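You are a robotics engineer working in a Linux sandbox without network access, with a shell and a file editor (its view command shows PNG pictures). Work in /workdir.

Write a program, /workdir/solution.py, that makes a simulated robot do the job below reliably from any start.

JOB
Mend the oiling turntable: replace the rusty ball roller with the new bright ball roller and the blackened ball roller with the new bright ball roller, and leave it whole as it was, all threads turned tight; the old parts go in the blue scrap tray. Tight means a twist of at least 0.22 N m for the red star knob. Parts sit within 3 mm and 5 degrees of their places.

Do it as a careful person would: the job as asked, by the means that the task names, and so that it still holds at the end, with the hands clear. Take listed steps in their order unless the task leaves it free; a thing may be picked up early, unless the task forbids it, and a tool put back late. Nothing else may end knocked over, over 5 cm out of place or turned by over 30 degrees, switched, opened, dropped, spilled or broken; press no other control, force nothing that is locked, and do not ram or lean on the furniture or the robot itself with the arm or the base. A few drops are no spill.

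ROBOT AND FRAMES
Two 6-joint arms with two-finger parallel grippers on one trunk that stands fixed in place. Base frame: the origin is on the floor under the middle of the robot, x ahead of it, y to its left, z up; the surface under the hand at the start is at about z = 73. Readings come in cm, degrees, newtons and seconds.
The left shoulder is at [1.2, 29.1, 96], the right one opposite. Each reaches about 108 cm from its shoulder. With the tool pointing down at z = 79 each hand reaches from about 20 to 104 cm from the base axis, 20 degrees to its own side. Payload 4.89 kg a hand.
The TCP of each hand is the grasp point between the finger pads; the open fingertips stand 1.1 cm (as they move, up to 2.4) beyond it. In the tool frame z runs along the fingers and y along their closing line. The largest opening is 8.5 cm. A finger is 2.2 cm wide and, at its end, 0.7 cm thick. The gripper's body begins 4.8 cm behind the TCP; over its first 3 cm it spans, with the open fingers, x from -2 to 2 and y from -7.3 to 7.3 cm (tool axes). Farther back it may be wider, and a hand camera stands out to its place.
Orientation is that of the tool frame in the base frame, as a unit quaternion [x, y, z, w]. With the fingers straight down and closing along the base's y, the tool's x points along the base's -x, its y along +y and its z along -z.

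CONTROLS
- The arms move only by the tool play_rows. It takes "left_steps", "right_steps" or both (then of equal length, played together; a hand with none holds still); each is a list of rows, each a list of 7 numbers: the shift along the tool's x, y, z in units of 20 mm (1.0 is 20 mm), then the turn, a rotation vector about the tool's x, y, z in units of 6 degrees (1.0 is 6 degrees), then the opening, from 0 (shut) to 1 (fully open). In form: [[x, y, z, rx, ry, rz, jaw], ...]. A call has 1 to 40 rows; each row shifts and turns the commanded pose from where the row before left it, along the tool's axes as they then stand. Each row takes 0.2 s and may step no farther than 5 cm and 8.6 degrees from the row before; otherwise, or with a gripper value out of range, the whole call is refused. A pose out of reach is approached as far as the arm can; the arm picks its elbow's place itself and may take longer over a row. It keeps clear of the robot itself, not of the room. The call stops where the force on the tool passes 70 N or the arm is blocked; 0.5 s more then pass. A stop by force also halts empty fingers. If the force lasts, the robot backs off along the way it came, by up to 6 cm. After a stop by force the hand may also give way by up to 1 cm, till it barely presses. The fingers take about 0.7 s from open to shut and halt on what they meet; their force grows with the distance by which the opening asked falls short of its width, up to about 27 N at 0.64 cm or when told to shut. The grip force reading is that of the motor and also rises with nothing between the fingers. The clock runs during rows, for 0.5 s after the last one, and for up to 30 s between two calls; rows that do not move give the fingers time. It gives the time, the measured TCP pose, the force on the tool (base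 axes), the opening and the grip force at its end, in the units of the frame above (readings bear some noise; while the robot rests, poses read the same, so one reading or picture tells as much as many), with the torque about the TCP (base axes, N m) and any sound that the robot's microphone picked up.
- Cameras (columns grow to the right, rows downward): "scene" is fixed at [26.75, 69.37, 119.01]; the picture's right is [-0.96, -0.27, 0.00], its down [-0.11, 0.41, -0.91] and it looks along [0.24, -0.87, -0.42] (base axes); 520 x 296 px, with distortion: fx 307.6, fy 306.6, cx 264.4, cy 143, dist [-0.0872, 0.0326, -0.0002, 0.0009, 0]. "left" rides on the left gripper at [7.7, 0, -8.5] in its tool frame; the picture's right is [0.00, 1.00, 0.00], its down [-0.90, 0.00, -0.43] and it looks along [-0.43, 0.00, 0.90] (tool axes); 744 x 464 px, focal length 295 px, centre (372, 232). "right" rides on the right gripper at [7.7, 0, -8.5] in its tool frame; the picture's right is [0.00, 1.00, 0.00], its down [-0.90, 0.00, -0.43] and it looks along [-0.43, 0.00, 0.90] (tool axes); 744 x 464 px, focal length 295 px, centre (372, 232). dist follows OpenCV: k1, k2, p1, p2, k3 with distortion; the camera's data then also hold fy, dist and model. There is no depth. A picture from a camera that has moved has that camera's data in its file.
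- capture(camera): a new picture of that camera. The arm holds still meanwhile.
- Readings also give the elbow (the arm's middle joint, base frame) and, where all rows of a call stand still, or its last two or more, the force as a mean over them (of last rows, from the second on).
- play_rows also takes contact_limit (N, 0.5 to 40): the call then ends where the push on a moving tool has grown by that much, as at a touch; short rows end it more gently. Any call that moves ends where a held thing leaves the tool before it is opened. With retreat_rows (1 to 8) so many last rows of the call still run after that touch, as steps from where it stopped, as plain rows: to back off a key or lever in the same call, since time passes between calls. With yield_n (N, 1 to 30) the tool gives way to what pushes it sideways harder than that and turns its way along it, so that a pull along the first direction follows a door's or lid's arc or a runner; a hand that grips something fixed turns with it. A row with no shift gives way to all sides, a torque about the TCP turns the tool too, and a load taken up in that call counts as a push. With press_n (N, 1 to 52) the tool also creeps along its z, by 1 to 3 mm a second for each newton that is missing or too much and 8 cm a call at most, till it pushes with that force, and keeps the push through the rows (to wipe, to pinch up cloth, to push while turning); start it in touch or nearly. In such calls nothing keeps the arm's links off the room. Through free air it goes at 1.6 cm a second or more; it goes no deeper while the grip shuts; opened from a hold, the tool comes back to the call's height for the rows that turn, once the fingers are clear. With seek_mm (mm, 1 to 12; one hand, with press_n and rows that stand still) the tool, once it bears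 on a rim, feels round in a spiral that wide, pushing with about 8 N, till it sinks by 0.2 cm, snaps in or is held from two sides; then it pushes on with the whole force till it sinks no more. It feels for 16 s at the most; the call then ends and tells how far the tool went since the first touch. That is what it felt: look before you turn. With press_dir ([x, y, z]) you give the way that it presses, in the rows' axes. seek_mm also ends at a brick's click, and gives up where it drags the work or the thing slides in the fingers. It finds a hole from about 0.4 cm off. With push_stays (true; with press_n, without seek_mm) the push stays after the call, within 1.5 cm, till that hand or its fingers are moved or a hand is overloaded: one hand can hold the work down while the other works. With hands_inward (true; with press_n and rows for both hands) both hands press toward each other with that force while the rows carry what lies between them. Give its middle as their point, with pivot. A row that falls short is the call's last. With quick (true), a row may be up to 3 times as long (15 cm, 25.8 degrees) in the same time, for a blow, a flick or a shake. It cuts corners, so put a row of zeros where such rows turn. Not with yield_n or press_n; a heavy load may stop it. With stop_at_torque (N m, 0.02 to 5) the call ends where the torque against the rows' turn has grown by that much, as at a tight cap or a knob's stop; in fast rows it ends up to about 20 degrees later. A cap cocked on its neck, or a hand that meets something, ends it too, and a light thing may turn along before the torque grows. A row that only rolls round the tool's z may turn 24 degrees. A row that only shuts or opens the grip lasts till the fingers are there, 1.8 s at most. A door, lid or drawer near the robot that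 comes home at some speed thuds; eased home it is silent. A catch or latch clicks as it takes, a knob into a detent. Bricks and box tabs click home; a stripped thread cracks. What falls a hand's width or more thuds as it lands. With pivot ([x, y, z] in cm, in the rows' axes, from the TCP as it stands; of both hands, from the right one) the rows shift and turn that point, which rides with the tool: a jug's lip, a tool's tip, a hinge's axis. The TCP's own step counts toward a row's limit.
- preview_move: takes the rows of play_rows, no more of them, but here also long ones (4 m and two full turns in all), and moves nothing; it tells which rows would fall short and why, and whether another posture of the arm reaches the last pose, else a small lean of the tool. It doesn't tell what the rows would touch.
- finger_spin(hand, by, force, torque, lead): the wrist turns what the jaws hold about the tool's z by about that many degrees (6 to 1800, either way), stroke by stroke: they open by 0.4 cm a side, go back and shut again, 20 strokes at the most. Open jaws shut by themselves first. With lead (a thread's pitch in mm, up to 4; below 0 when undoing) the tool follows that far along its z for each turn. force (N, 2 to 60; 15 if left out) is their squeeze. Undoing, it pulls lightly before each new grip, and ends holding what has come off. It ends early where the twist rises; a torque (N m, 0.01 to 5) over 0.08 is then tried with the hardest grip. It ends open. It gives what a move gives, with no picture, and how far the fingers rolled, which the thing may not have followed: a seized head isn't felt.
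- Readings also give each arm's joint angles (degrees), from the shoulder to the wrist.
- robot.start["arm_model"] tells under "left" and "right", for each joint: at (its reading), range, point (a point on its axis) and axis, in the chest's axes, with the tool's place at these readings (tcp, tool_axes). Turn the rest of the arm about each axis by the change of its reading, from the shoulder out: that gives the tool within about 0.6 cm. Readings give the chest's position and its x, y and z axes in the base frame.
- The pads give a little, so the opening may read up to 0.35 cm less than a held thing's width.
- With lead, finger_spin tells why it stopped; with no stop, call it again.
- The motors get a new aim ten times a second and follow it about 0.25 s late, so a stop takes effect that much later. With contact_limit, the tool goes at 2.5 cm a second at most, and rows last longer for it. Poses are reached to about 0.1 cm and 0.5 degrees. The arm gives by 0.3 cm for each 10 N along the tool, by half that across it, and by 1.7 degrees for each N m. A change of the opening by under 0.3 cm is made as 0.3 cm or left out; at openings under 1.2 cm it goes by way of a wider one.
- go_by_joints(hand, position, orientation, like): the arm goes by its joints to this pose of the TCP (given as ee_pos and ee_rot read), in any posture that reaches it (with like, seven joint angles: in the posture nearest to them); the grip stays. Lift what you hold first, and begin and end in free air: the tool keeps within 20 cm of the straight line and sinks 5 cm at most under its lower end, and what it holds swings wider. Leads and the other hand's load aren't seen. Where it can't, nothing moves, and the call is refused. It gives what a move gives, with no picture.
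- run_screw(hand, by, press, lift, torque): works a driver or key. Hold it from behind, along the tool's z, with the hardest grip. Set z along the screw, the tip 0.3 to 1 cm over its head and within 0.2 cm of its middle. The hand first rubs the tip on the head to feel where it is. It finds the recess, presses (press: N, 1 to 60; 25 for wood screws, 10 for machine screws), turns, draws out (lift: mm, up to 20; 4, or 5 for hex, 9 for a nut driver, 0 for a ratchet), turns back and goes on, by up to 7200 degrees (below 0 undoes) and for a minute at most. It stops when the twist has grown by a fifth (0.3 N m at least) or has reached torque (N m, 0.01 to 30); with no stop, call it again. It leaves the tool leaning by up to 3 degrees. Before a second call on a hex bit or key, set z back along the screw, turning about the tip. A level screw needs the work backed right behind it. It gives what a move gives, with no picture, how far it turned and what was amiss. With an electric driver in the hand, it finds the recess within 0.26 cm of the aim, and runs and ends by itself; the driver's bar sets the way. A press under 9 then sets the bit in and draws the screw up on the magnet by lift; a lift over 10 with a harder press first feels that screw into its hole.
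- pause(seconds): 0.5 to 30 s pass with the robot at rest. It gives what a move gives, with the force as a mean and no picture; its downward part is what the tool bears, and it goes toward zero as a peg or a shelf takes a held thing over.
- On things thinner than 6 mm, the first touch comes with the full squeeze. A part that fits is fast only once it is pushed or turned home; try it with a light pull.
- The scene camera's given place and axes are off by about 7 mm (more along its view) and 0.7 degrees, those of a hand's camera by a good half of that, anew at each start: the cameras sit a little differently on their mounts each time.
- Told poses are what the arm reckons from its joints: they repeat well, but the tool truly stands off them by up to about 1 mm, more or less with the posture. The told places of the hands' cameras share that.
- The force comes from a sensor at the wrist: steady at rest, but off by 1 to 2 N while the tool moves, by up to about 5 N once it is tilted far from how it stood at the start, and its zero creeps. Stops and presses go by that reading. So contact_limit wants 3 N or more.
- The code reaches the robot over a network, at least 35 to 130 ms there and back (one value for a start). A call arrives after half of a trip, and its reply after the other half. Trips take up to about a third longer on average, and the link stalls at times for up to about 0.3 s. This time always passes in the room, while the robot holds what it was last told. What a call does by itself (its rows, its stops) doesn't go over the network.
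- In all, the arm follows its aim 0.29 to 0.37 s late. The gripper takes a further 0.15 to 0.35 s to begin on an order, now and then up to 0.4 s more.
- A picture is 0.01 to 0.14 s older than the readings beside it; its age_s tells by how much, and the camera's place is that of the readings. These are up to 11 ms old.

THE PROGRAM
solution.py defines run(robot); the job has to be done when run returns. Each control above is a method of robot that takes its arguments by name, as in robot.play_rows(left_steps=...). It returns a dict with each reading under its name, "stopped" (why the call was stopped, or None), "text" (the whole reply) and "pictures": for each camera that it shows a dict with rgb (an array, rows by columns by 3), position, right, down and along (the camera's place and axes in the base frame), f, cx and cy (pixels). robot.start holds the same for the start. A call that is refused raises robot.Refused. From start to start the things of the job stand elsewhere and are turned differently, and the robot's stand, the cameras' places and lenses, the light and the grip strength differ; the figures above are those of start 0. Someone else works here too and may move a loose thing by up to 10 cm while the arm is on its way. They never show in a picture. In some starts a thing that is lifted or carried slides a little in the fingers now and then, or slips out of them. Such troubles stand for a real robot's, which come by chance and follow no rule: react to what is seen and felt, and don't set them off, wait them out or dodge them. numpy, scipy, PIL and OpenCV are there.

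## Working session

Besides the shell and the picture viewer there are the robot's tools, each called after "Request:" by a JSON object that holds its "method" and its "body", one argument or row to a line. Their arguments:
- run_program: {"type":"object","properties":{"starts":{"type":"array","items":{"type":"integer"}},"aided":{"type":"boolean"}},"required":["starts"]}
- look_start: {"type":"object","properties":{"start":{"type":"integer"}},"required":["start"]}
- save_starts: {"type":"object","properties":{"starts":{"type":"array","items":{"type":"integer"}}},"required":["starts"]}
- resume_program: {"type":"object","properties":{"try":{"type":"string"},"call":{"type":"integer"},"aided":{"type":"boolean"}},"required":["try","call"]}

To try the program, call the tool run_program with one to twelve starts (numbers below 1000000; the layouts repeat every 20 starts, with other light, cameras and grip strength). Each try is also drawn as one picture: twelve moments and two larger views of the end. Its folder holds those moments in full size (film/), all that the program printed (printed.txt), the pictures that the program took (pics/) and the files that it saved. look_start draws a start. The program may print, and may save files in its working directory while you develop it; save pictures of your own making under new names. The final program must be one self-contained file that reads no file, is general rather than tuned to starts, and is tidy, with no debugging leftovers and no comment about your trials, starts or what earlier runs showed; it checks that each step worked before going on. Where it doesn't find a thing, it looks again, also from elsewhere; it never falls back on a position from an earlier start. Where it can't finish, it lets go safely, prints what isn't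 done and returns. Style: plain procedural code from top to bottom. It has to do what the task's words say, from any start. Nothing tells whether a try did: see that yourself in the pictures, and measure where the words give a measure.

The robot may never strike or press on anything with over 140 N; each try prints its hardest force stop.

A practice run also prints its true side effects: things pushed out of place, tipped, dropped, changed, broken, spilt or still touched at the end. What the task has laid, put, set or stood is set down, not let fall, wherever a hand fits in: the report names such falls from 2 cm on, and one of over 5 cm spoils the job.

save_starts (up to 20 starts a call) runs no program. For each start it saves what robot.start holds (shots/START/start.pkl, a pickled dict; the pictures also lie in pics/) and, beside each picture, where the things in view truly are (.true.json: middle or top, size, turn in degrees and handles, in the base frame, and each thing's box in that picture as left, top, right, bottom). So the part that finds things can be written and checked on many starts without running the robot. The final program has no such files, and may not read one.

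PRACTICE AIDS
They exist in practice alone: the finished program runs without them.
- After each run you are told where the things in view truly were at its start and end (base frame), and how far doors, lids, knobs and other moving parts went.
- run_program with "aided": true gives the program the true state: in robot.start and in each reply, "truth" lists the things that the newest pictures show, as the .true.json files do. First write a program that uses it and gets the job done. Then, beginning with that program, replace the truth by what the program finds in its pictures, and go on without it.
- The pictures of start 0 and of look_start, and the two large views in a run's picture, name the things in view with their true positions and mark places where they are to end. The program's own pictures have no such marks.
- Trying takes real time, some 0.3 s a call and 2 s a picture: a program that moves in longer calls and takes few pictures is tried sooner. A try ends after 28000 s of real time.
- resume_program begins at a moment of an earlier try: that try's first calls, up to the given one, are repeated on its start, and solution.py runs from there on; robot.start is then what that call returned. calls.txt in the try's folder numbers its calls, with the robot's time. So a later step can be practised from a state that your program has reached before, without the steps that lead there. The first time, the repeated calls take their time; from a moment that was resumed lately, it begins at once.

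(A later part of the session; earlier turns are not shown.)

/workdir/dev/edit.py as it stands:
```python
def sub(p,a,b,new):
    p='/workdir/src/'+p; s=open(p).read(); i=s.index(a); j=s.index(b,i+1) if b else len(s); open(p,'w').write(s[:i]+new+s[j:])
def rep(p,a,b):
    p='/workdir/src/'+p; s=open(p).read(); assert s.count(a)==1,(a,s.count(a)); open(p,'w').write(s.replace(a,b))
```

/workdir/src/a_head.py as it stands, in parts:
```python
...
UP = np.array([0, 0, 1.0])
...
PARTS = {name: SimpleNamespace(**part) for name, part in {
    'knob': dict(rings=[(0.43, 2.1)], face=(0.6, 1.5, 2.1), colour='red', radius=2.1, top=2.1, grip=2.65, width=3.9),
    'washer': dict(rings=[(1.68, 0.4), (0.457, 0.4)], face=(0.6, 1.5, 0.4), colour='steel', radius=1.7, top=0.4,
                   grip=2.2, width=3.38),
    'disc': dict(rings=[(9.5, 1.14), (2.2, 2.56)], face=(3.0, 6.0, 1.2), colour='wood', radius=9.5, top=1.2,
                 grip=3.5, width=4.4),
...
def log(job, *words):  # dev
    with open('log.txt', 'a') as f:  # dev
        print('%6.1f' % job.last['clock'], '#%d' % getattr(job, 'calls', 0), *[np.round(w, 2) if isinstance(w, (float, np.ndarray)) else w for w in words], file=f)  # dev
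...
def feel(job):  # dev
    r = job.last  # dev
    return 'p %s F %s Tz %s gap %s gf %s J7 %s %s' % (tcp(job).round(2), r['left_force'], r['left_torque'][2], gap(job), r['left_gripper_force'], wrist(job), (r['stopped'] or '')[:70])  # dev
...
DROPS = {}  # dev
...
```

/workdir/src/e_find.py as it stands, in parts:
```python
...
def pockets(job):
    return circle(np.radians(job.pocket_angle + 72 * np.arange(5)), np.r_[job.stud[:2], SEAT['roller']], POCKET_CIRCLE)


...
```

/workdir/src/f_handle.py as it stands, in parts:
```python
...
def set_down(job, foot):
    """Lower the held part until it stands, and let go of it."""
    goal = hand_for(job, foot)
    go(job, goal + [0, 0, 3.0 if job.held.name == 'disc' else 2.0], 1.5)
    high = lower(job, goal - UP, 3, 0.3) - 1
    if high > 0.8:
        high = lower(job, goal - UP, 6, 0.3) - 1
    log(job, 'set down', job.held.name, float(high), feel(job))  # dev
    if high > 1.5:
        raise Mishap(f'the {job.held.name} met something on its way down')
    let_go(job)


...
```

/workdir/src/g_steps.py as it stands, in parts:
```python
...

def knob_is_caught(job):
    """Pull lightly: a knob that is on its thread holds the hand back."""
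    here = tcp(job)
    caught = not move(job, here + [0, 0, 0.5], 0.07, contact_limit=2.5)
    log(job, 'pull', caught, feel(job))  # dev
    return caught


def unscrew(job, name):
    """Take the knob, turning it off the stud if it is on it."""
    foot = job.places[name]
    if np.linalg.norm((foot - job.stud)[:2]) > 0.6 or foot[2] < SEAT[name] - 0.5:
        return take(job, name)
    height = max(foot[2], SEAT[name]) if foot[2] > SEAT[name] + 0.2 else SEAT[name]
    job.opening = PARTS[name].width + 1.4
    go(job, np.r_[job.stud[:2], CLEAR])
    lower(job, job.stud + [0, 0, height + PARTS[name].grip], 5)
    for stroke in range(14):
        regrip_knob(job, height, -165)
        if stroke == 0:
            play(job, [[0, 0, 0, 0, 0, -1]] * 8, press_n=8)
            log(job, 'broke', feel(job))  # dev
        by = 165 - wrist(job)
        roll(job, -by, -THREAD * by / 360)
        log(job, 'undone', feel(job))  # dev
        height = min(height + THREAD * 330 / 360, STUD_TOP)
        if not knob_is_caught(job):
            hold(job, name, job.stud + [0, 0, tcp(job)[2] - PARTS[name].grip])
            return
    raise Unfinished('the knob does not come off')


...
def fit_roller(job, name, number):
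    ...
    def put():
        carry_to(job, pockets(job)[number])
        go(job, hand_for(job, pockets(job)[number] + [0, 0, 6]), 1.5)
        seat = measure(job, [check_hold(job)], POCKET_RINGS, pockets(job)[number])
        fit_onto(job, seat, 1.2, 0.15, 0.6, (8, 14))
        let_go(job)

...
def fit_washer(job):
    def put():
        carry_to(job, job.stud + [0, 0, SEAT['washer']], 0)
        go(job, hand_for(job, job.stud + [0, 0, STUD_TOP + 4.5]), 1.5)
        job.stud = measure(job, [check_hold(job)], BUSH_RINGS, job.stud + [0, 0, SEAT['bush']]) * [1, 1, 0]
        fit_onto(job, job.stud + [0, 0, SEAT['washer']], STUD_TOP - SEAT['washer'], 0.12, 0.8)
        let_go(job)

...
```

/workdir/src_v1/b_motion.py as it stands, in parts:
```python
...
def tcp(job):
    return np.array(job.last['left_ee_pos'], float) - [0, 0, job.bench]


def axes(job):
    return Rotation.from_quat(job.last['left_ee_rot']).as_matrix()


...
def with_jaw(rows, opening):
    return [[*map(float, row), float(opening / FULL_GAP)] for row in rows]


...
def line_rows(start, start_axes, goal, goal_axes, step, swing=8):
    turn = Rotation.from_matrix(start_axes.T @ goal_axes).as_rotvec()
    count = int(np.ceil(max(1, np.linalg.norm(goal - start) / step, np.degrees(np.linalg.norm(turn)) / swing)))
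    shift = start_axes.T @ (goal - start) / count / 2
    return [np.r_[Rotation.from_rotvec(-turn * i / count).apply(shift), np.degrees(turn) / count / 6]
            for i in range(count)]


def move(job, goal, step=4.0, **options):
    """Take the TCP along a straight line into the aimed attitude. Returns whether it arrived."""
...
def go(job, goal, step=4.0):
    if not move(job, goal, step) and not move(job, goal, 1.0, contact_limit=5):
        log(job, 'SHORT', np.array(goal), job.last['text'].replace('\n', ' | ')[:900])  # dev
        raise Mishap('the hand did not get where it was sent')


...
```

View /workdir/runs/022_start204/film.png

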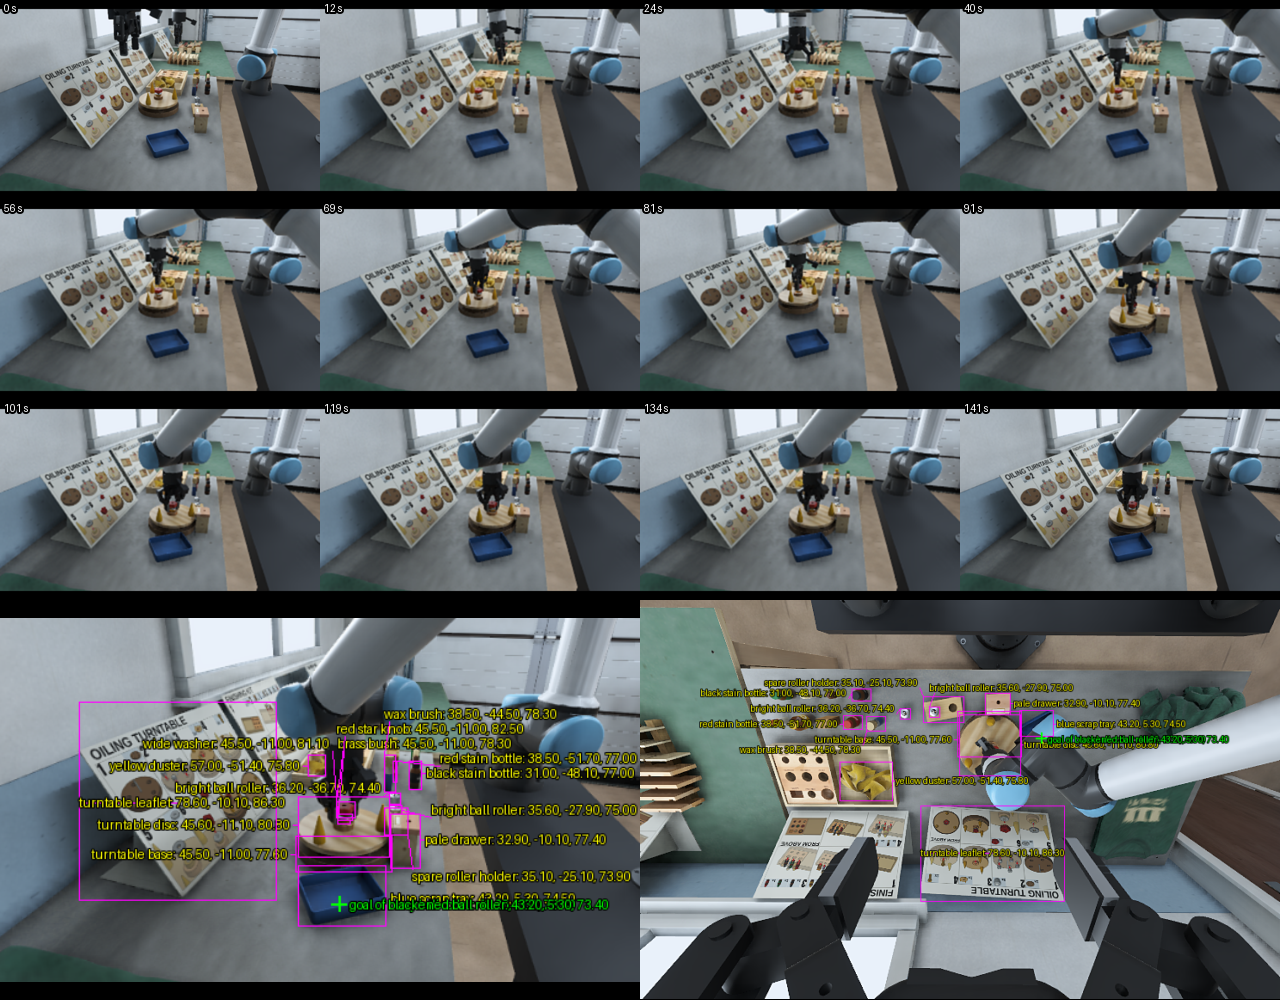

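```bash
cd /workdir && for s in 200 201 203 206; do echo == $s; grep -E "broke|undone|pull|knob turned|knob on" runs/022_start$s/log.txt | cut -c1-150 | head -24; done; sed -n 55,62p runs/022_start204/calls.txt | cut -c1-400
```

```text
== 200
  76.5 #56 broke p [53.83 -9.39 10.97] F [-2.1, 1.8, 8.8] Tz -0.03 gap 3.8 gf 41.5 J7 -117.2 
  79.7 #57 undone p [53.82 -9.38 11.06] F [-1.7, 1.2, 7.0] Tz -0.04 gap 3.8 gf 41.9 J7 165.2 
  82.1 #58 pull True p [53.82 -9.38 11.06] F [-0.3, 0.0, -0.2] Tz -0.03 gap 3.8 gf 41.2 J7 165.3 stopped in row 8 (left hand): the force on the tool c
  93.8 #64 undone p [53.8  -9.34 11.24] F [2.0, -1.9, 0.0] Tz -0.05 gap 3.87 gf 40.2 J7 164.9 
  95.2 #65 pull True p [53.8  -9.34 11.24] F [-0.7, 0.1, -0.8] Tz 0.02 gap 3.87 gf 40.8 J7 165.0 stopped in row 4 (left hand): the force on the tool c
 107.2 #71 undone p [53.78 -9.31 11.29] F [-0.6, -0.6, 0.7] Tz -0.04 gap 3.96 gf 41.8 J7 164.7 
 108.7 #72 pull True p [53.78 -9.31 11.29] F [-0.7, 0.2, 0.1] Tz -0.01 gap 3.96 gf 41.4 J7 164.7 stopped in row 4 (left hand): the force on the tool c
 120.3 #78 undone p [53.77 -9.32 11.42] F [-1.0, 0.0, 0.1] Tz -0.05 gap 4.0 gf 41.6 J7 164.6 
 121.7 #79 pull True p [53.77 -9.32 11.42] F [-0.4, 0.4, -0.5] Tz -0.03 gap 4.0 gf 41.0 J7 164.7 stopped in row 4 (left hand): the force on the tool c
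 133.1 #85 undone p [53.8  -9.33 11.57] F [-1.1, -0.3, 0.0] Tz -0.04 gap 3.96 gf 41.9 J7 164.9 
 134.8 #86 pull True p [53.8  -9.33 11.57] F [-0.9, 0.0, -0.8] Tz -0.02 gap 3.96 gf 41.2 J7 164.9 stopped in row 5 (left hand): the force on the tool 
 146.2 #92 undone p [53.78 -9.34 11.62] F [-0.9, 0.6, -0.2] Tz -0.04 gap 3.93 gf 42.0 J7 164.8 
 147.4 #93 pull True p [53.79 -9.34 11.62] F [-0.7, 0.0, 0.2] Tz -0.01 gap 3.93 gf 41.7 J7 164.8 stopped in row 3 (left hand): the force on the tool c
 159.1 #99 undone p [53.8  -9.31 11.74] F [-1.2, -0.1, 0.0] Tz -0.02 gap 3.83 gf 41.1 J7 165.0 
 161.4 #100 pull False p [53.83 -9.33 12.22] F [-0.5, 0.1, -0.4] Tz -0.02 gap 3.83 gf 41.1 J7 165.0 
 519.1 #380 knob on -0.13 p [53.81 -9.38 11.7 ] F [0.6, -0.4, -0.5] Tz -0.02 gap 3.8 gf 41.9 J7 159.8 stopped in row 7 (left hand): the force on the t
 523.0 #381 knob turned p [53.81 -9.37 11.59] F [1.9, -1.4, 3.4] Tz 0.04 gap 3.8 gf 42.1 J7 -160.1 
 524.1 #382 pull True p [53.81 -9.37 11.59] F [-0.3, 0.0, 0.3] Tz 0.04 gap 3.8 gf 42.0 J7 -160.2 stopped in row 3 (left hand): the force on the tool c
== 201
  76.0 #56 broke p [ 49.11 -18.47  11.  ] F [1.6, 3.0, 7.6] Tz -0.03 gap 4.0 gf 37.1 J7 -117.1 
  79.1 #57 undone p [ 49.12 -18.5   11.09] F [-0.8, 2.6, 8.1] Tz -0.04 gap 4.0 gf 36.7 J7 165.0 
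  81.8 #58 pull True p [ 49.12 -18.5   11.09] F [0.1, 0.3, -0.7] Tz -0.01 gap 4.0 gf 36.6 J7 165.1 stopped in row 8 (left hand): the force on the tool
  93.2 #64 undone p [ 49.1  -18.46  11.26] F [2.5, 0.3, 0.1] Tz -0.03 gap 3.92 gf 36.4 J7 165.4 
  94.5 #65 pull True p [ 49.1  -18.46  11.26] F [0.1, 0.1, -0.6] Tz 0.04 gap 3.92 gf 36.6 J7 165.2 stopped in row 4 (left hand): the force on the tool
 105.4 #71 undone p [ 49.09 -18.47  11.26] F [3.2, 0.9, -0.9] Tz -0.03 gap 3.83 gf 36.5 J7 165.1 
 106.6 #72 pull True p [ 49.09 -18.47  11.26] F [0.9, 0.2, -0.8] Tz 0.0 gap 3.83 gf 36.7 J7 165.1 stopped in row 3 (left hand): the force on the tool 
 117.8 #78 undone p [ 49.12 -18.47  11.46] F [1.1, -0.6, -0.1] Tz -0.02 gap 3.83 gf 37.1 J7 164.8 
 119.0 #79 pull True p [ 49.12 -18.47  11.46] F [0.3, -0.3, -1.1] Tz 0.02 gap 3.83 gf 37.2 J7 164.9 stopped in row 3 (left hand): the force on the too
 130.4 #85 undone p [ 49.09 -18.43  11.56] F [-0.8, 3.2, 0.1] Tz -0.02 gap 3.92 gf 36.7 J7 165.2 
 131.6 #86 pull True p [ 49.1  -18.43  11.57] F [0.2, 0.5, -0.5] Tz 0.05 gap 3.92 gf 36.8 J7 165.0 stopped in row 3 (left hand): the force on the tool
 143.2 #92 undone p [ 49.09 -18.48  11.7 ] F [1.2, 4.4, 0.1] Tz -0.03 gap 3.96 gf 36.6 J7 164.9 
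 144.7 #93 pull True p [ 49.1  -18.47  11.7 ] F [0.2, 0.7, -0.3] Tz -0.02 gap 3.96 gf 36.9 J7 164.9 stopped in row 4 (left hand): the force on the too
 155.8 #99 undone p [ 49.04 -18.46  11.71] F [0.3, 2.6, 0.4] Tz 0.0 gap 4.0 gf 36.5 J7 165.7 
 158.1 #100 pull False p [ 49.05 -18.47  12.23] F [-0.3, 0.0, -0.9] Tz 0.0 gap 4.0 gf 36.0 J7 165.3 
 540.1 #397 knob on -0.2 p [ 49.06 -18.44  11.65] F [2.3, 0.0, -0.7] Tz 0.03 gap 3.96 gf 36.4 J7 159.9 stopped in row 8 (left hand): the force on the 
 544.0 #398 knob turned p [ 49.03 -18.46  11.52] F [1.9, 2.1, 4.3] Tz 0.04 gap 3.96 gf 36.2 J7 -159.7 
 545.3 #399 pull True p [ 49.03 -18.46  11.52] F [0.0, 0.0, 0.3] Tz 0.05 gap 3.96 gf 36.7 J7 -159.9 stopped in row 3 (left hand): the force on the too
== 203
  79.0 #56 broke p [55.72 -9.05 10.94] F [-2.5, 1.9, 8.7] Tz -0.03 gap 3.92 gf 28.7 J7 -116.8 
  82.2 #57 undone p [55.73 -9.14 11.04] F [-0.4, 2.6, 6.2] Tz -0.04 gap 3.92 gf 28.9 J7 164.6 
  84.7 #58 pull True p [55.73 -9.14 11.04] F [-0.2, 1.0, -0.8] Tz -0.01 gap 3.92 gf 28.7 J7 164.8 stopped in row 8 (left hand): the force on the tool 
  96.8 #65 undone p [55.74 -9.12 11.2 ] F [1.4, 0.3, -0.2] Tz -0.02 gap 3.97 gf 29.1 J7 164.9 
  98.4 #66 pull True p [55.74 -9.12 11.2 ] F [0.2, 0.1, -1.4] Tz -0.01 gap 3.97 gf 28.7 J7 165.0 stopped in row 5 (left hand): the force on the tool c
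 110.3 #72 undone p [55.69 -9.08 11.3 ] F [-0.1, 0.0, 0.1] Tz -0.04 gap 4.0 gf 28.8 J7 164.8 
 111.9 #73 pull True p [55.69 -9.08 11.3 ] F [-0.3, 0.4, 0.3] Tz -0.02 gap 4.0 gf 29.0 J7 164.8 stopped in row 5 (left hand): the force on the tool ch
 123.8 #79 undone p [55.7  -9.09 11.46] F [0.1, -0.1, -0.6] Tz -0.04 gap 3.97 gf 28.3 J7 164.7 
 125.3 #80 pull True p [55.7  -9.09 11.46] F [0.0, 0.1, -1.6] Tz -0.02 gap 3.97 gf 28.5 J7 164.7 stopped in row 4 (left hand): the force on the tool c
 137.3 #86 undone p [55.7  -9.11 11.51] F [0.2, 0.2, 0.8] Tz -0.03 gap 3.92 gf 28.5 J7 164.7 
 138.7 #87 pull True p [55.7  -9.11 11.51] F [0.0, 0.8, -0.3] Tz -0.02 gap 3.92 gf 28.6 J7 164.8 stopped in row 4 (left hand): the force on the tool c
 150.4 #93 undone p [55.72 -9.11 11.68] F [-1.2, -2.7, -1.1] Tz -0.04 gap 3.81 gf 28.8 J7 164.9 
 151.8 #94 pull True p [55.72 -9.11 11.68] F [-0.5, 0.3, -1.5] Tz -0.02 gap 3.81 gf 28.8 J7 165.0 stopped in row 4 (left hand): the force on the tool 
 163.7 #100 undone p [55.68 -9.09 11.71] F [-0.8, 0.8, -0.9] Tz -0.01 gap 3.87 gf 28.5 J7 164.9 
 166.1 #101 pull False p [55.67 -9.06 12.21] F [-0.1, 0.1, -1.6] Tz 0.0 gap 3.87 gf 28.8 J7 164.9 
 546.6 #388 knob on -0.22 p [55.66 -9.02 11.62] F [-0.4, 0.6, -0.7] Tz 0.02 gap 3.84 gf 28.4 J7 160.2 stopped in row 8 (left hand): the force on the t
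 550.6 #389 knob turned p [55.6  -9.09 11.51] F [2.2, 1.8, 4.7] Tz 0.03 gap 3.84 gf 27.5 J7 -159.5 
 551.9 #390 pull True p [55.61 -9.09 11.51] F [1.3, 1.0, -1.0] Tz -0.04 gap 3.84 gf 28.0 J7 -159.7 stopped in row 3 (left hand): the force on the tool
== 206
  79.8 #56 broke p [ 46.93 -24.31  11.01] F [-1.5, 1.3, 7.7] Tz -0.05 gap 3.92 gf 40.5 J7 -116.8 
  83.1 #57 undone p [ 46.87 -24.42  11.13] F [-2.1, -1.1, 7.8] Tz -0.06 gap 3.92 gf 40.2 J7 164.6 
  85.3 #58 pull True p [ 46.87 -24.42  11.13] F [-1.4, -4.3, 0.1] Tz -0.01 gap 3.92 gf 39.3 J7 164.8 stopped in row 8 (left hand): the force on the to
  97.2 #64 undone p [ 46.87 -24.38  11.17] F [-1.3, -2.8, 0.0] Tz -0.05 gap 3.95 gf 39.6 J7 164.9 
  98.4 #65 pull True p [ 46.87 -24.38  11.17] F [-1.0, -0.9, 0.1] Tz -0.02 gap 3.95 gf 39.4 J7 165.0 stopped in row 3 (left hand): the force on the to
 110.2 #71 undone p [ 46.84 -24.37  11.37] F [0.5, 0.5, -0.8] Tz -0.05 gap 4.0 gf 39.4 J7 164.8 
 111.8 #72 pull True p [ 46.84 -24.37  11.37] F [0.0, 0.1, -1.3] Tz -0.03 gap 4.0 gf 39.5 J7 164.8 stopped in row 5 (left hand): the force on the tool
 123.8 #78 undone p [ 46.81 -24.26  11.41] F [-0.5, -1.1, 0.6] Tz -0.03 gap 3.92 gf 39.6 J7 164.7 
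 125.3 #79 pull True p [ 46.81 -24.26  11.41] F [-0.3, -0.5, 0.2] Tz -0.01 gap 3.92 gf 39.0 J7 164.8 stopped in row 4 (left hand): the force on the to
 137.2 #85 undone p [ 46.83 -24.31  11.53] F [-0.1, -0.6, -0.2] Tz -0.04 gap 3.84 gf 39.7 J7 164.9 
 138.5 #86 pull True p [ 46.83 -24.31  11.53] F [0.0, -0.1, -0.7] Tz -0.02 gap 3.84 gf 39.9 J7 164.9 stopped in row 3 (left hand): the force on the to
 150.2 #92 undone p [ 46.82 -24.31  11.71] F [-1.0, -3.2, -0.3] Tz -0.04 gap 3.84 gf 40.0 J7 164.8 
 151.5 #93 pull True p [ 46.82 -24.31  11.71] F [-0.2, -0.6, -0.4] Tz -0.05 gap 3.84 gf 39.6 J7 165.0 stopped in row 4 (left hand): the force on the t
 164.0 #99 undone p [ 46.83 -24.32  11.75] F [0.2, 0.0, 0.0] Tz -0.01 gap 3.92 gf 40.1 J7 164.9 
 166.4 #100 pull False p [ 46.83 -24.3   12.27] F [-0.1, 0.0, -0.5] Tz -0.01 gap 3.92 gf 39.4 J7 164.9 
 592.3 #411 knob on -0.23 p [ 47.05 -24.41  11.65] F [0.7, -0.9, 0.6] Tz -0.01 gap 3.81 gf 38.9 J7 159.9 stopped in row 11 (left hand): the force on t
 596.4 #412 knob turned p [ 46.94 -24.19  11.5 ] F [-4.5, 2.4, 4.1] Tz 0.02 gap 3.81 gf 38.7 J7 -160.3 
 597.2 #413 pull True p [ 46.94 -24.18  11.5 ] F [0.0, -0.5, 0.3] Tz -0.05 gap 3.81 gf 38.0 J7 -160.6 stopped in row 1 (left hand): the force on the t
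55 69.0 s play_rows
56 71.4 s play_rows
57 74.5 s play_rows
58 76.7 s play_rows
59 76.8 s capture
60 77.9 s play_rows
61 78.7 s play_rows
62 80.5 s play_rows
```

```bash
cd /workdir && for s in 206 207; do echo == $s; grep -n -B8 -A14 "MISHAP the disc" runs/022_start$s/log.txt | cut -c1-220; done
```

```text
== 206
172- 442.6 #309    pocket [ 44.08 -30.56   1.5 ] score 0.82 {'steel': 180, 'rust': 0, 'soot': 0} [ 0.49  0.01 -0.01]
173- 442.6 #309    pocket [ 51.93 -28.93   1.5 ] score 0.76 {'steel': 180, 'rust': 0, 'soot': 0} [ 0.43 -0.01 -0.01]
174- 442.6 #309 BASE [ 46.88 -24.34  -0.  ] 29.75 ['steel', 'steel', 'steel', 'steel', 'steel'] T -
175- 442.6 #310 attitude disc 20.0 0.0 room 1.65
176- 448.9 #313    measure (9.5, 1.14) [51.26 -2.73 -0.09] moved [-0.05  0.04  0.  ] score 0.63 share 0.62
177- 454.6 #316 closed disc p [51.25 -2.7   3.43] F [0.3, -1.0, 0.3] Tz -0.02 gap 4.31 gf 39.8 J7 52.3 
178- 454.6 #317 HOLD disc score 0.41 fixed [ 0.07  0.09 -0.  ] 0.32 loose [-0.01 -0.04 -0.09] -0.3 0.69 offset [0.06 0.06 3.51] T - 
179- 456.6 #318 STOP stopped in row 6 (left hand): the held thing left the tool; the commanded pose is now the measured one p [51.28 -2.75 11.69] F [0.5, -0.9, -0.7] Tz -0.01 gap 1.2 gf 2.3 J7 52.5 stopped in row 6 (left
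180: 456.6 #318 MISHAP the disc left the fingers p [51.28 -2.75 11.69] F [0.5, -0.9, -0.7] Tz -0.01 gap 1.2 gf 2.3 J7 52.5 stopped in row 6 (left hand): the held thing left the tool; the comman
181- 463.7 #324    spot disc [51.28 -3.15  0.  ] score 0.61
182- 463.7 #324 FOUND disc [51.31 -3.15 -0.08]  T -
183- 467.9 #328    measure (10.0, 2.63) [ 46.87 -24.32  -0.  ] moved [-0.01  0.02 -0.  ] score 0.8 share 0.68
184- 467.9 #328    pocket [ 52.79 -20.94   1.5 ] score 0.66 {'steel': 180, 'rust': 0, 'soot': 0} [ 0.22 -0.01 -0.  ]
185- 467.9 #328    pocket [ 45.48 -17.64   1.5 ] score 0.72 {'steel': 180, 'rust': 0, 'soot': 0} [ 0.35 -0.03 -0.01]
186- 467.9 #328    pocket [ 40.09 -23.58   1.5 ] score 0.75 {'steel': 180, 'rust': 0, 'soot': 0} [ 0.42 -0.04 -0.01]
187- 467.9 #328    pocket [ 44.06 -30.54   1.5 ] score 0.84 {'steel': 180, 'rust': 0, 'soot': 0} [ 0.47 -0.   -0.01]
188- 467.9 #328    pocket [ 51.91 -28.91   1.5 ] score 0.77 {'steel': 180, 'rust': 0, 'soot': 0} [ 0.42 -0.03 -0.01]
189- 467.9 #328 BASE [ 46.87 -24.32  -0.  ] 29.75 ['steel', 'steel', 'steel', 'steel', 'steel'] T -
190- 467.9 #329 attitude disc 30.0 0.0 room 1.48
191- 475.5 #333    measure (9.5, 1.14) [51.3  -3.13 -0.08] moved [-0.01  0.02  0.  ] score 0.64 share 0.58
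192- 481.0 #336 closed disc p [51.26 -3.1   3.44] F [0.1, -0.8, 0.1] Tz -0.03 gap 4.4 gf 39.6 J7 62.7 
193- 481.0 #337 HOLD disc score 0.44 fixed [ 0.11  0.06 -0.  ] 0.4 loose [-0.01  0.   -0.06] -0.28 0.64 offset [0.08 0.03 3.52] T - 
194- 487.0 #339 carried disc p [ 46.89 -24.29  15.31] F [0.5, 0.1, -3.2] Tz -0.01 gap 4.37 gf 38.7 J7 78.5 
== 207
181- 453.2 #328    pocket [ 42.56 -12.32   1.5 ] score 0.78 {'steel': 180, 'rust': 0, 'soot': 0} [ 0.44 -0.04 -0.01]
182- 453.2 #328    pocket [ 48.61 -17.58   1.5 ] score 0.82 {'steel': 180, 'rust': 0, 'soot': 0} [ 0.41 -0.04 -0.01]
183- 453.2 #328 BASE [ 49.2  -10.79  -0.  ] -23.0 ['steel', 'steel', 'steel', 'steel', 'steel'] T -
184- 453.2 #329 attitude disc -80.0 0.0 room 1.63
185- 461.1 #333    measure (9.5, 1.14) [45.74 10.77 -0.08] moved [0.01 0.05 0.  ] score 0.63 share 0.61
186- 466.5 #336 closed disc p [45.72 10.8   3.43] F [-1.1, -0.1, 1.1] Tz 0.07 gap 4.25 gf 32.8 J7 -56.8 
187- 466.5 #337 HOLD disc score 0.43 fixed [ 0.04 -0.01 -0.  ] 0.32 loose [-0.01  0.02 -0.08] -0.31 0.62 offset [-0.  -0.   3.5] T - 
188- 468.6 #338 STOP stopped in row 7 (left hand): the held thing left the tool; the commanded pose is now the measured one p [45.67 10.73 12.74] F [-0.7, 0.2, -0.9] Tz 0.01 gap 0.75 gf 2.1 J7 -57.2 stopped in row 7 (lef
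189: 468.6 #338 MISHAP the disc left the fingers p [45.67 10.73 12.74] F [-0.7, 0.2, -0.9] Tz 0.01 gap 0.75 gf 2.1 J7 -57.2 stopped in row 7 (left hand): the held thing left the tool; the comman
190- 476.2 #345    spot disc [45.87 10.53  0.  ] score 0.66
191- 476.2 #345 FOUND disc [45.83 10.6  -0.1 ]  T -
192- 480.1 #349    measure (10.0, 2.63) [ 49.19 -10.78  -0.  ] moved [-0.01  0.01 -0.  ] score 0.75 share 0.71
193- 480.1 #349    pocket [ 55.47 -13.44   1.5 ] score 0.6 {'steel': 180, 'rust': 0, 'soot': 0} [ 0.35 -0.01 -0.  ]
194- 480.1 #349    pocket [53.66 -5.63  1.5 ] score 0.58 {'steel': 180, 'rust': 0, 'soot': 0} [ 0.22 -0.01 -0.  ]
195- 480.1 #349    pocket [45.68 -4.93  1.5 ] score 0.76 {'steel': 180, 'rust': 0, 'soot': 0} [ 0.49 -0.03 -0.  ]
196- 480.1 #349    pocket [ 42.54 -12.31   1.5 ] score 0.81 {'steel': 180, 'rust': 0, 'soot': 0} [ 0.55 -0.04 -0.  ]
197- 480.1 #349    pocket [ 48.6  -17.57   1.5 ] score 0.83 {'steel': 180, 'rust': 0, 'soot': 0} [ 0.51 -0.03 -0.  ]
198- 480.1 #349 BASE [ 49.19 -10.78  -0.  ] -23.0 ['steel', 'steel', 'steel', 'steel', 'steel'] T -
199- 480.1 #350 attitude disc -20.0 0.0 room 1.78
200- 486.4 #353    measure (9.5, 1.14) [45.81 10.64 -0.1 ] moved [-0.03  0.04  0.  ] score 0.63 share 0.55
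201- 492.0 #356 closed disc p [45.77 10.61  3.39] F [-1.4, -1.0, 0.2] Tz 0.09 gap 4.35 gf 32.6 J7 3.2 
202- 492.0 #357 HOLD disc score 0.43 fixed [ 0.03 -0.   -0.  ] 0.32 loose [-0.01 -0.02 -0.09] -0.28 0.68 offset [0.   0.04 3.48] T - 
203- 497.8 #359 carried disc p [ 49.19 -10.76  15.36] F [-0.4, 0.2, -4.3] Tz 0.0 gap 4.35 gf 32.2 J7 19.1 
```

```bash
cd /workdir && grep -hE "MISHAP|SLID|SHORT|SOUND" runs/022_start20[0-35-9]/log.txt | cut -c1-200; echo; for s in 0 1 2 3 5 6 7 8 9; do echo "== 20$s"; grep -E "fit |pushed|set down|disc down|bush|wind 0.[23]" runs/022_start20$s/log.txt | sed -E 's/ p \[.*\] F/ F/; s/ gap.*J7/ J7/; s/stopped in.*//' | cut -c1-110; done | head -150
```

```text
 294.7 #199 HOLD rusty roller score 0.69 fixed [ 0.22  0.01 -0.  ] 0.68 loose [-0.12 -0.    0.08] -1.53 0.92 offset [0.   0.01 4.03] T - SLID
 456.6 #318 MISHAP the disc left the fingers p [51.28 -2.75 11.69] F [0.5, -0.9, -0.7] Tz -0.01 gap 1.2 gf 2.3 J7 52.5 stopped in row 6 (left hand): the held thing left the tool; the comman
 403.8 #288 MISHAP the second new roller left the fingers p [ 29.67 -15.05  10.51] F [-1.2, -0.3, 0.3] Tz -0.01 gap 0.0 gf 26.4 J7 -24.9 stopped in row 5 (left hand): the held thing left the tool; the
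 468.6 #338 MISHAP the disc left the fingers p [45.67 10.73 12.74] F [-0.7, 0.2, -0.9] Tz 0.01 gap 0.75 gf 2.1 J7 -57.2 stopped in row 7 (left hand): the held thing left the tool; the comman

== 200
 175.6 #111 set down knob -0.01 F [-0.6, -0.2, 1.1] Tz 0.01 J7 46.2 
 204.2 #137 set down washer 0.21 F [-0.7, 0.1, 0.6] Tz 0.01 J7 23.9 
 235.5 #161 set down disc -0.08 F [-1.0, 0.0, -2.1] Tz 0.01 J7 46.1 
 278.0 #196 set down rusty roller -0.07 F [-0.9, 0.0, 0.8] Tz 0.01 J7 -42.2 
 319.6 #228 fit first new roller nudge [0. 0. 0.] high 0.61 F [-0.4, -0.1, -0.8] Tz -0.01 J7 -0.3 
 321.4 #229 pushed 8 high -0.07 F [0.6, 0.1, 6.2] Tz 0.0 J7 -0.3 
 363.1 #260 set down blackened roller -0.06 F [-1.6, -0.2, 0.7] Tz 0.02 J7 -38.3 
 402.3 #291 fit second new roller nudge [0. 0. 0.] high -0.04 F [-1.2, 0.7, 1.1] Tz 0.01 J7 36.3 
 435.6 #317 bush [ 0.16  0.04 -0.2 ] 0.89 T -
 441.0 #322 bush [ 0.16  0.08 -0.2 ] 0.89 T -
 446.2 #323 disc down -0.01 F [-1.3, 0.1, -1.9] Tz 0.01 J7 66.2 
 483.4 #351 fit washer nudge [0. 0. 0.] high 0.09 F [-0.9, 0.4, 0.1] Tz 0.01 J7 35.9 
 654.4 #425 wind 0.3 F [-0.5, 0.1, -0.6] Tz -0.15 J7 33.4 
 663.1 #432 wind 0.3 F [-0.8, -0.3, -0.1] Tz -0.31 J7 83.0 
== 201
 171.8 #111 set down knob -0.04 F [-0.6, 0.4, 0.8] Tz 0.02 J7 5.8 
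 204.3 #139 set down washer 0.13 F [0.2, -0.3, 1.0] Tz 0.02 J7 -126.3 
 237.9 #164 set down disc -0.06 F [-0.1, 0.2, -2.1] Tz 0.03 J7 7.2 
 280.2 #198 set down rusty roller -0.0 F [-0.1, -0.2, 0.6] Tz 0.02 J7 117.0 
 321.6 #231 fit first new roller nudge [0. 0. 0.] high 0.92 F [0.1, -0.5, -0.9] Tz 0.02 J7 8.8 
 323.3 #232 pushed 8 high -0.02 F [2.0, 2.0, 5.5] Tz 0.04 J7 8.8 
 366.6 #263 set down blackened roller -0.11 F [-0.4, -0.2, 0.1] Tz 0.04 J7 -28.9 
 410.6 #299 fit second new roller nudge [0. 0. 0.] high 0.9 F [1.3, 0.5, -0.2] Tz 0.02 J7 42.5 
 412.2 #300 pushed 8 high -0.0 F [2.5, 1.4, 1.0] Tz 0.04 J7 42.6 
 445.0 #326 bush [ 0.12 -0.04 -0.1 ] 0.92 T -
 448.5 #329 bush [ 0.12 -0.04 -0.1 ] 0.92 T -
 453.7 #330 disc down -0.07 F [-0.6, 0.4, -1.3] Tz 0.02 J7 23.9 
 492.9 #359 fit washer nudge [0. 0. 0.] high 1.15 F [-1.1, 0.2, -0.3] Tz 0.03 J7 44.0 
 499.1 #363 fit washer nudge [-0.12  0.    0.  ] high 0.03 F [-0.2, -0.4, 0.7] Tz 0.04 J7 44.1 
 673.2 #442 wind 0.3 F [0.6, 0.1, 0.0] Tz -0.02 J7 42.8 
 681.6 #449 wind 0.3 F [0.1, -0.5, 0.0] Tz -0.17 J7 82.8 
== 202
 173.7 #111 set down knob 0.01 F [-0.3, 0.3, 1.2] Tz 0.01 J7 -7.6 
 205.0 #139 set down washer 0.07 F [-0.1, -0.2, 1.9] Tz 0.03 J7 24.9 
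 238.4 #164 set down disc -0.07 F [-0.1, -0.1, -1.7] Tz 0.03 J7 43.3 
 281.9 #199 set down rusty roller -0.01 F [0.3, -0.3, 0.4] Tz 0.02 J7 -54.6 
 321.0 #231 fit first new roller nudge [0. 0. 0.] high -0.05 F [0.2, 0.2, 0.6] Tz 0.01 J7 33.7 
 361.8 #261 set down blackened roller -0.04 F [0.2, -0.2, 1.0] Tz 0.03 J7 -49.1 
 401.8 #292 fit second new roller nudge [0. 0. 0.] high -0.1 F [-0.3, 0.5, 3.0] Tz 0.03 J7 28.4 
 438.6 #318 bush [ 0.12  0.   -0.1 ] 0.92 T -
 442.3 #321 bush [ 0.12  0.   -0.1 ] 0.93 T -
 447.5 #322 disc down -0.05 F [0.0, 0.0, -1.6] Tz 0.02 J7 20.1 
 483.7 #349 fit washer nudge [0. 0. 0.] high 0.01 F [-0.3, 0.0, 1.1] Tz 0.0 J7 39.8 
 645.3 #425 wind 0.3 F [-1.2, -0.2, 1.8] Tz -0.23 J7 48.1 
 653.1 #432 wind 0.3 F [0.3, 0.6, 1.1] Tz -0.29 J7 83.4 
== 203
 179.2 #111 set down knob -0.09 F [0.0, 0.9, 1.0] Tz 0.01 J7 45.2 
 209.9 #138 set down washer 0.13 F [-0.1, -0.2, 0.5] Tz 0.0 J7 17.7 
 243.0 #163 set down disc -0.03 F [-0.6, 0.5, -2.3] Tz 0.01 J7 47.6 
 284.1 #197 set down rusty roller -0.05 F [0.0, 0.2, 0.9] Tz 0.01 J7 -8.9 
 329.0 #230 fit first new roller nudge [0. 0. 0.] high -0.09 F [0.1, 0.4, 0.3] Tz 0.0 J7 -1.3 
 371.3 #261 set down blackened roller -0.08 F [0.0, 0.5, -0.3] Tz 0.0 J7 -35.1 
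 414.5 #292 fit second new roller nudge [0. 0. 0.] high 0.99 F [-0.5, 0.3, 0.0] Tz 0.01 J7 44.6 
 416.2 #293 pushed 8 high 0.16 F [-1.2, -0.1, -1.0] Tz 0.0 J7 44.6 
 418.1 #294 pushed 14 high -0.03 F [-4.2, 3.0, 13.4] Tz 0.01 J7 44.6 
 457.3 #324 bush [ 0.16  0.08 -0.2 ] 0.88 T -
 462.0 #328 bush [ 0.08  0.04 -0.1 ] 0.87 T -
 467.2 #329 disc down -0.02 F [0.2, 0.3, -1.6] Tz 0.0 J7 75.3 
 508.1 #358 fit washer nudge [0. 0. 0.] high 0.05 F [-0.6, 1.5, -0.4] Tz 0.0 J7 34.9 
 675.6 #433 wind 0.3 F [1.2, -1.0, -0.9] Tz -0.14 J7 41.7 
 685.8 #440 wind 0.3 F [-0.3, -0.1, -1.4] Tz -0.28 J7 75.8 
== 205
 172.4 #112 set down knob -0.02 F [1.1, 0.1, 1.4] Tz 0.01 J7 90.1 
 205.2 #140 set down washer 0.09 F [0.8, 0.2, 0.4] Tz 0.0 J7 9.2 
 236.7 #164 set down disc -0.03 F [0.5, 1.2, -2.7] Tz 0.0 J7 5.6 
 281.8 #199 set down rusty roller -0.05 F [1.5, 0.4, 1.0] Tz 0.0 J7 -61.1 
 322.2 #231 fit first new roller nudge [0. 0. 0.] high 0.95 F [-0.7, 1.0, 0.3] Tz -0.02 J7 -126.8 
 323.9 #232 pushed 8 high 0.52 F [-2.0, 3.4, 0.3] Tz 0.0 J7 -126.8 
 325.6 #233 pushed 14 high -0.09 F [-2.5, 3.8, 13.2] Tz 0.02 J7 -126.8 
 371.2 #265 set down blackened roller -0.03 F [0.3, 0.2, 1.4] Tz 0.0 J7 -63.1 
 410.6 #297 fit second new roller nudge [0. 0. 0.] high 1.02 F [0.1, 1.2, 0.5] Tz 0.01 J7 48.6 
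 412.3 #298 pushed 8 high 0.19 F [0.2, 1.0, -0.4] Tz 0.01 J7 48.6 
 414.0 #299 pushed 14 high 0.01 F [-2.6, 4.0, 12.4] Tz 0.01 J7 48.6 
 449.1 #327 bush [ 0.16  0.04 -0.2 ] 0.88 T -
 452.6 #330 bush [ 0.16  0.08 -0.2 ] 0.89 T -
 457.7 #331 disc down -0.03 F [1.0, 0.2, -2.3] Tz 0.02 J7 69.2 
 496.4 #359 fit washer nudge [0. 0. 0.] high 0.04 F [0.4, -0.1, 0.1] Tz 0.02 J7 39.1 
 662.5 #435 wind 0.3 F [0.9, -0.5, 0.4] Tz -0.18 J7 45.9 
 670.4 #442 wind 0.3 F [-0.3, 0.7, 1.7] Tz -0.24 J7 81.0 
== 206
 182.1 #111 set down knob -0.0 F [0.0, -0.6, 0.6] Tz 0.0 J7 -123.2 
 217.8 #140 set down washer 0.11 F [0.0, 0.0, 1.6] Tz -0.01 J7 -20.7 
 253.1 #166 set down disc -0.03 F [0.1, -0.2, -1.6] Tz 0.0 J7 -7.1 
 299.0 #201 set down rusty roller -0.01 F [0.8, -0.8, 1.5] Tz -0.01 J7 -52.6 
 338.0 #232 fit first new roller nudge [0. 0. 0.] high 0.97 F [-0.8, -0.3, -0.6] Tz 0.0 J7 41.8 
 339.8 #233 pushed 8 high 0.03 F [-3.0, 3.5, 12.9] Tz 0.0 J7 41.8 
 385.7 #264 set down blackened roller -0.04 F [0.5, -0.5, 0.6] Tz 0.0 J7 -47.7 
 427.6 #295 fit second new roller nudge [0. 0. 0.] high -0.06 F [-0.2, -0.6, 0.4] Tz -0.01 J7 48.0 
 488.1 #341 bush [ 0.08 -0.12 -0.2 ] 0.88 T -
 492.9 #345 bush [ 0.16 -0.12  0.7 ] 0.81 T -
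 500.1 #347 bush [ 0.08 -0.08 -0.2 ] 0.86 T -
 505.3 #348 disc down 0.16 F [0.2, -1.1, -2.4] Tz -0.01 J7 74.8 
 548.6 #379 fit washer nudge [0. 0. 0.] high -0.01 F [0.4, -0.4, -0.3] Tz 0.0 J7 48.8 
 723.9 #456 wind 0.3 F [1.8, -0.5, 0.9] Tz -0.15 J7 45.8 
 732.8 #463 wind 0.3 F [1.0, -0.9, 0.7] Tz -0.18 J7 82.8 
== 207
 174.2 #111 set down knob -0.04 F [-0.1, 0.3, 1.7] Tz -0.01 J7 -17.5 
 207.4 #139 set down washer 0.2 F [-0.4, 0.0, 0.2] Tz 0.03 J7 6.1 
 240.8 #164 set down disc -0.06 F [-0.7, 0.8, -2.0] Tz 0.0 J7 62.6 
 285.4 #199 set down rusty roller -0.02 F [-0.2, 0.7, 0.4] Tz 0.0 J7 -153.1 
 326.6 #231 fit first new roller nudge [0. 0. 0.] high 1.01 F [-1.3, 1.5, 0.3] Tz 0.03 J7 104.2 
 328.3 #232 pushed 8 high 0.08 F [-1.4, 4.1, 0.2] Tz 0.0 J7 104.2 
 372.7 #263 set down blackened roller -0.07 F [0.3, -0.8, 0.4] Tz 0.02 J7 -144.3 
 436.4 #313 fit second new roller nudge [0. 0. 0.] high 0.91 F [-0.7, -0.5, -0.4] Tz 0.01 J7 7.7 
 438.1 #314 pushed 8 high -0.12 F [1.5, 3.2, 4.9] Tz 0.0 J7 7.8 
 498.8 #361 bush [ 0.12 -0.04 -0.1 ] 0.91 T -
 502.3 #364 bush [ 0.12 -0.04 -0.1 ] 0.9 T -
 507.8 #365 disc down -0.03 F [-1.1, -0.5, -2.5] Tz 0.02 J7 22.4 
 547.5 #393 fit washer nudge [0. 0. 0.] high 0.02 F [-0.4, -0.1, 1.9] Tz 0.02 J7 39.3 
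 718.6 #469 wind 0.3 F [-1.0, -1.4, -0.3] Tz -0.13 J7 47.7 
 727.1 #476 wind 0.3 F [-1.0, 0.7, 1.5] Tz -0.27 J7 83.9 
== 208
 179.7 #111 set down knob -0.01 F [-0.7, -0.4, 0.5] Tz 0.03 J7 32.8 
 212.2 #139 set down washer 0.1 F [-0.6, -0.5, -0.2] Tz 0.01 J7 36.6 
 245.8 #164 set down disc -0.05 F [-0.1, -0.1, -3.3] Tz 0.01 J7 -45.6 
 288.9 #199 set down rusty roller 0.06 F [0.1, -0.1, 0.3] Tz 0.02 J7 76.2 
 329.3 #231 fit first new roller nudge [0. 0. 0.] high 0.92 F [0.2, 0.7, -0.5] Tz -0.02 J7 33.0 
 331.1 #232 pushed 8 high -0.04 F [-2.2, 1.6, 8.4] Tz 0.02 J7 33.1 
 373.6 #263 set down blackened roller 0.0 F [0.1, -0.2, 0.8] Tz 0.0 J7 83.5 
 412.9 #294 fit second new roller nudge [0. 0. 0.] high 1.0 F [0.2, 0.8, -0.5] Tz 0.01 J7 32.3 
 414.7 #295 pushed 8 high 0.04 F [2.2, 0.0, 0.1] Tz 0.01 J7 32.3 
 453.0 #322 bush [ 0.12 -0.16 -0.2 ] 0.91 T -
 458.6 #327 bush [ 0.12 -0.12 -0.2 ] 0.91 T -
 464.1 #328 disc down -0.07 F [-0.5, -0.8, -3.2] Tz 0.02 J7 -9.9 
 502.9 #356 fit washer nudge [0. 0. 0.] high 0.01 F [0.9, 0.0, 0.2] Tz 0.01 J7 30.5 
 672.8 #430 wind 0.3 F [1.6, -0.2, -1.4] Tz -0.15 J7 43.7 
 680.7 #437 wind 0.3 F [0.2, 0.1, 0.8] Tz -0.19 J7 83.4 
== 209
 171.5 #110 set down knob -0.01 F [-0.8, -0.4, 0.6] Tz 0.02 J7 33.3 
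 202.2 #137 set down washer 0.14 F [-0.3, 0.6, 1.0] Tz 0.0 J7 6.6 
 236.0 #163 set down disc -0.06 F [-0.7, -0.3, -2.8] Tz 0.0 J7 48.6 
 278.9 #198 set down rusty roller 0.07 F [-0.4, -0.4, 0.9] Tz 0.01 J7 62.1 
 319.9 #230 fit first new roller nudge [0. 0. 0.] high -0.01 F [-0.6, -0.1, -0.2] Tz 0.01 J7 1.3 
 361.3 #261 set down blackened roller 0.02 F [-0.7, -0.4, 1.2] Tz 0.02 J7 98.8 
 402.8 #292 fit second new roller nudge [0. 0. 0.] high -0.03 F [0.0, -0.3, 0.2] Tz -0.01 J7 46.1 
 438.5 #318 bush [ 0.16 -0.08 -0.1 ] 0.9 T -
 443.4 #322 bush [ 0.16 -0.08 -0.1 ] 0.9 T -
 448.6 #323 disc down -0.01 F [-0.2, -0.2, -2.8] Tz 0.01 J7 16.8 
 485.0 #350 fit washer nudge [0. 0. 0.] high 0.0 F [0.5, -1.1, 0.1] Tz 0.02 J7 36.6 
 648.7 #425 wind 0.3 F [0.0, -1.1, -0.4] Tz -0.21 J7 40.6 
 656.4 #432 wind 0.3 F [-1.0, 0.0, 1.3] Tz -0.25 J7 83.1 
```

```bash
cd /workdir && cat > /tmp/e.py <<'EOF'
exec(open('/workdir/dev/edit.py').read())
sub('g_steps.py','def knob_is_caught','def unscrew','''def knob_is_caught(job):
    """Pull lightly: a knob that is on its thread keeps the hand from rising."""
    here = tcp(job)
    move(job, here + 1.2 * UP, 0.07, contact_limit=3)
    log(job, 'pull', float(tcp(job)[2] - here[2]), feel(job))  # dev
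    return tcp(job)[2] < here[2] + 0.25


''')
rep('b_motion.py','''    if not move(job, goal, step) and not move(job, goal, 1.0, contact_limit=5):
''','''    """Get to a place or raise. A held part is lowered only so fast that a touch stops it."""
    sinking = job.held and goal[2] < tcp(job)[2] - 0.5
    if (sinking or not move(job, goal, step)) and not move(job, goal, 0.5, contact_limit=5):
''')
rep('f_handle.py',"go(job, goal + [0, 0, 3.0 if job.held.name == 'disc' else 2.0], 1.5)","go(job, goal + [0, 0, 3.0 if job.held.name == 'disc' else 2.0])")
rep('g_steps.py',"pockets(job)[number] + [0, 0, 6]), 1.5)","pockets(job)[number] + [0, 0, 6]))")
s=open('/workdir/src/g_steps.py').read().replace("STUD_TOP + 4.5]), 1.5)","STUD_TOP + 4.5]))"); open('/workdir/src/g_steps.py','w').write(s)
sub('a_head.py','DROPS = ',None,'''DROPS = {'knob': [1, 0, 1], 'washer': [1, 0, 1], 'disc': [1, 0, 0]}  # dev
def dev_drop(job, goal, height):  # dev
    name = job.held.name  # dev
    if hasattr(job.held, 'dropped') or not DROPS.get(name) or not job.held.upright: return  # dev
    job.held.dropped = True  # dev
    if not DROPS[name].pop(0): return  # dev
    if not hasattr(job, 'rng'): job.rng = np.random.default_rng(int(abs(job.mount[0]) * 1e6))  # dev
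    u = job.rng.random(6)  # dev
    rows = line_rows(tcp(job), axes(job), tcp(job) + [0, 0, 1.0 + 3.0 * u[0]], axes(job), 1.5)  # dev
    log(job, 'DROPPING', name, 1.0 + 3.0 * u[0], feel(job))  # dev
    job.robot.play_rows(left_steps=with_jaw(rows, 0) + with_jaw([np.zeros(6)], PARTS[name].width + 0.6) + with_jaw([[0, 0, -0.75, 0, 0, 0]] * 2, PARTS[name].width + 0.6)); job.calls += 1  # dev
    move(job, tcp(job) + [0, 0, 1])  # dev
''')
EOF
python3 /tmp/e.py && bash dev/build.sh && grep -h "MISHAP.*left the fingers" runs/01[46]_start*/log.txt | cut -c1-170; cat dev/pv.py | head -30
```

```text
1422 solution.py
# pv.py run scale cols n[:x0,y0,x1,y1] ...
exec(open('/workdir/dev/off.py').read())
run=sys.argv[1]; ims=[]
for a in sys.argv[4:]:
    r=run
    if '/' in a: r,a=a.split('/')
    n,*c=a.split(':'); n=min(numbers(r),key=lambda k:abs(k-int(n)))
    im=cv2.imread(pic(r,n))
    if c: x0,y0,x1,y1=map(int,c[0].split(',')); im=im[y0:y1,x0:x1].copy()
    cv2.putText(im,str(n),(3,14),0,0.5,(0,255,255),1); ims.append(im)
cv2.imwrite('/workdir/dev/a.png',tile(ims,int(sys.argv[3]),float(sys.argv[2])))
```

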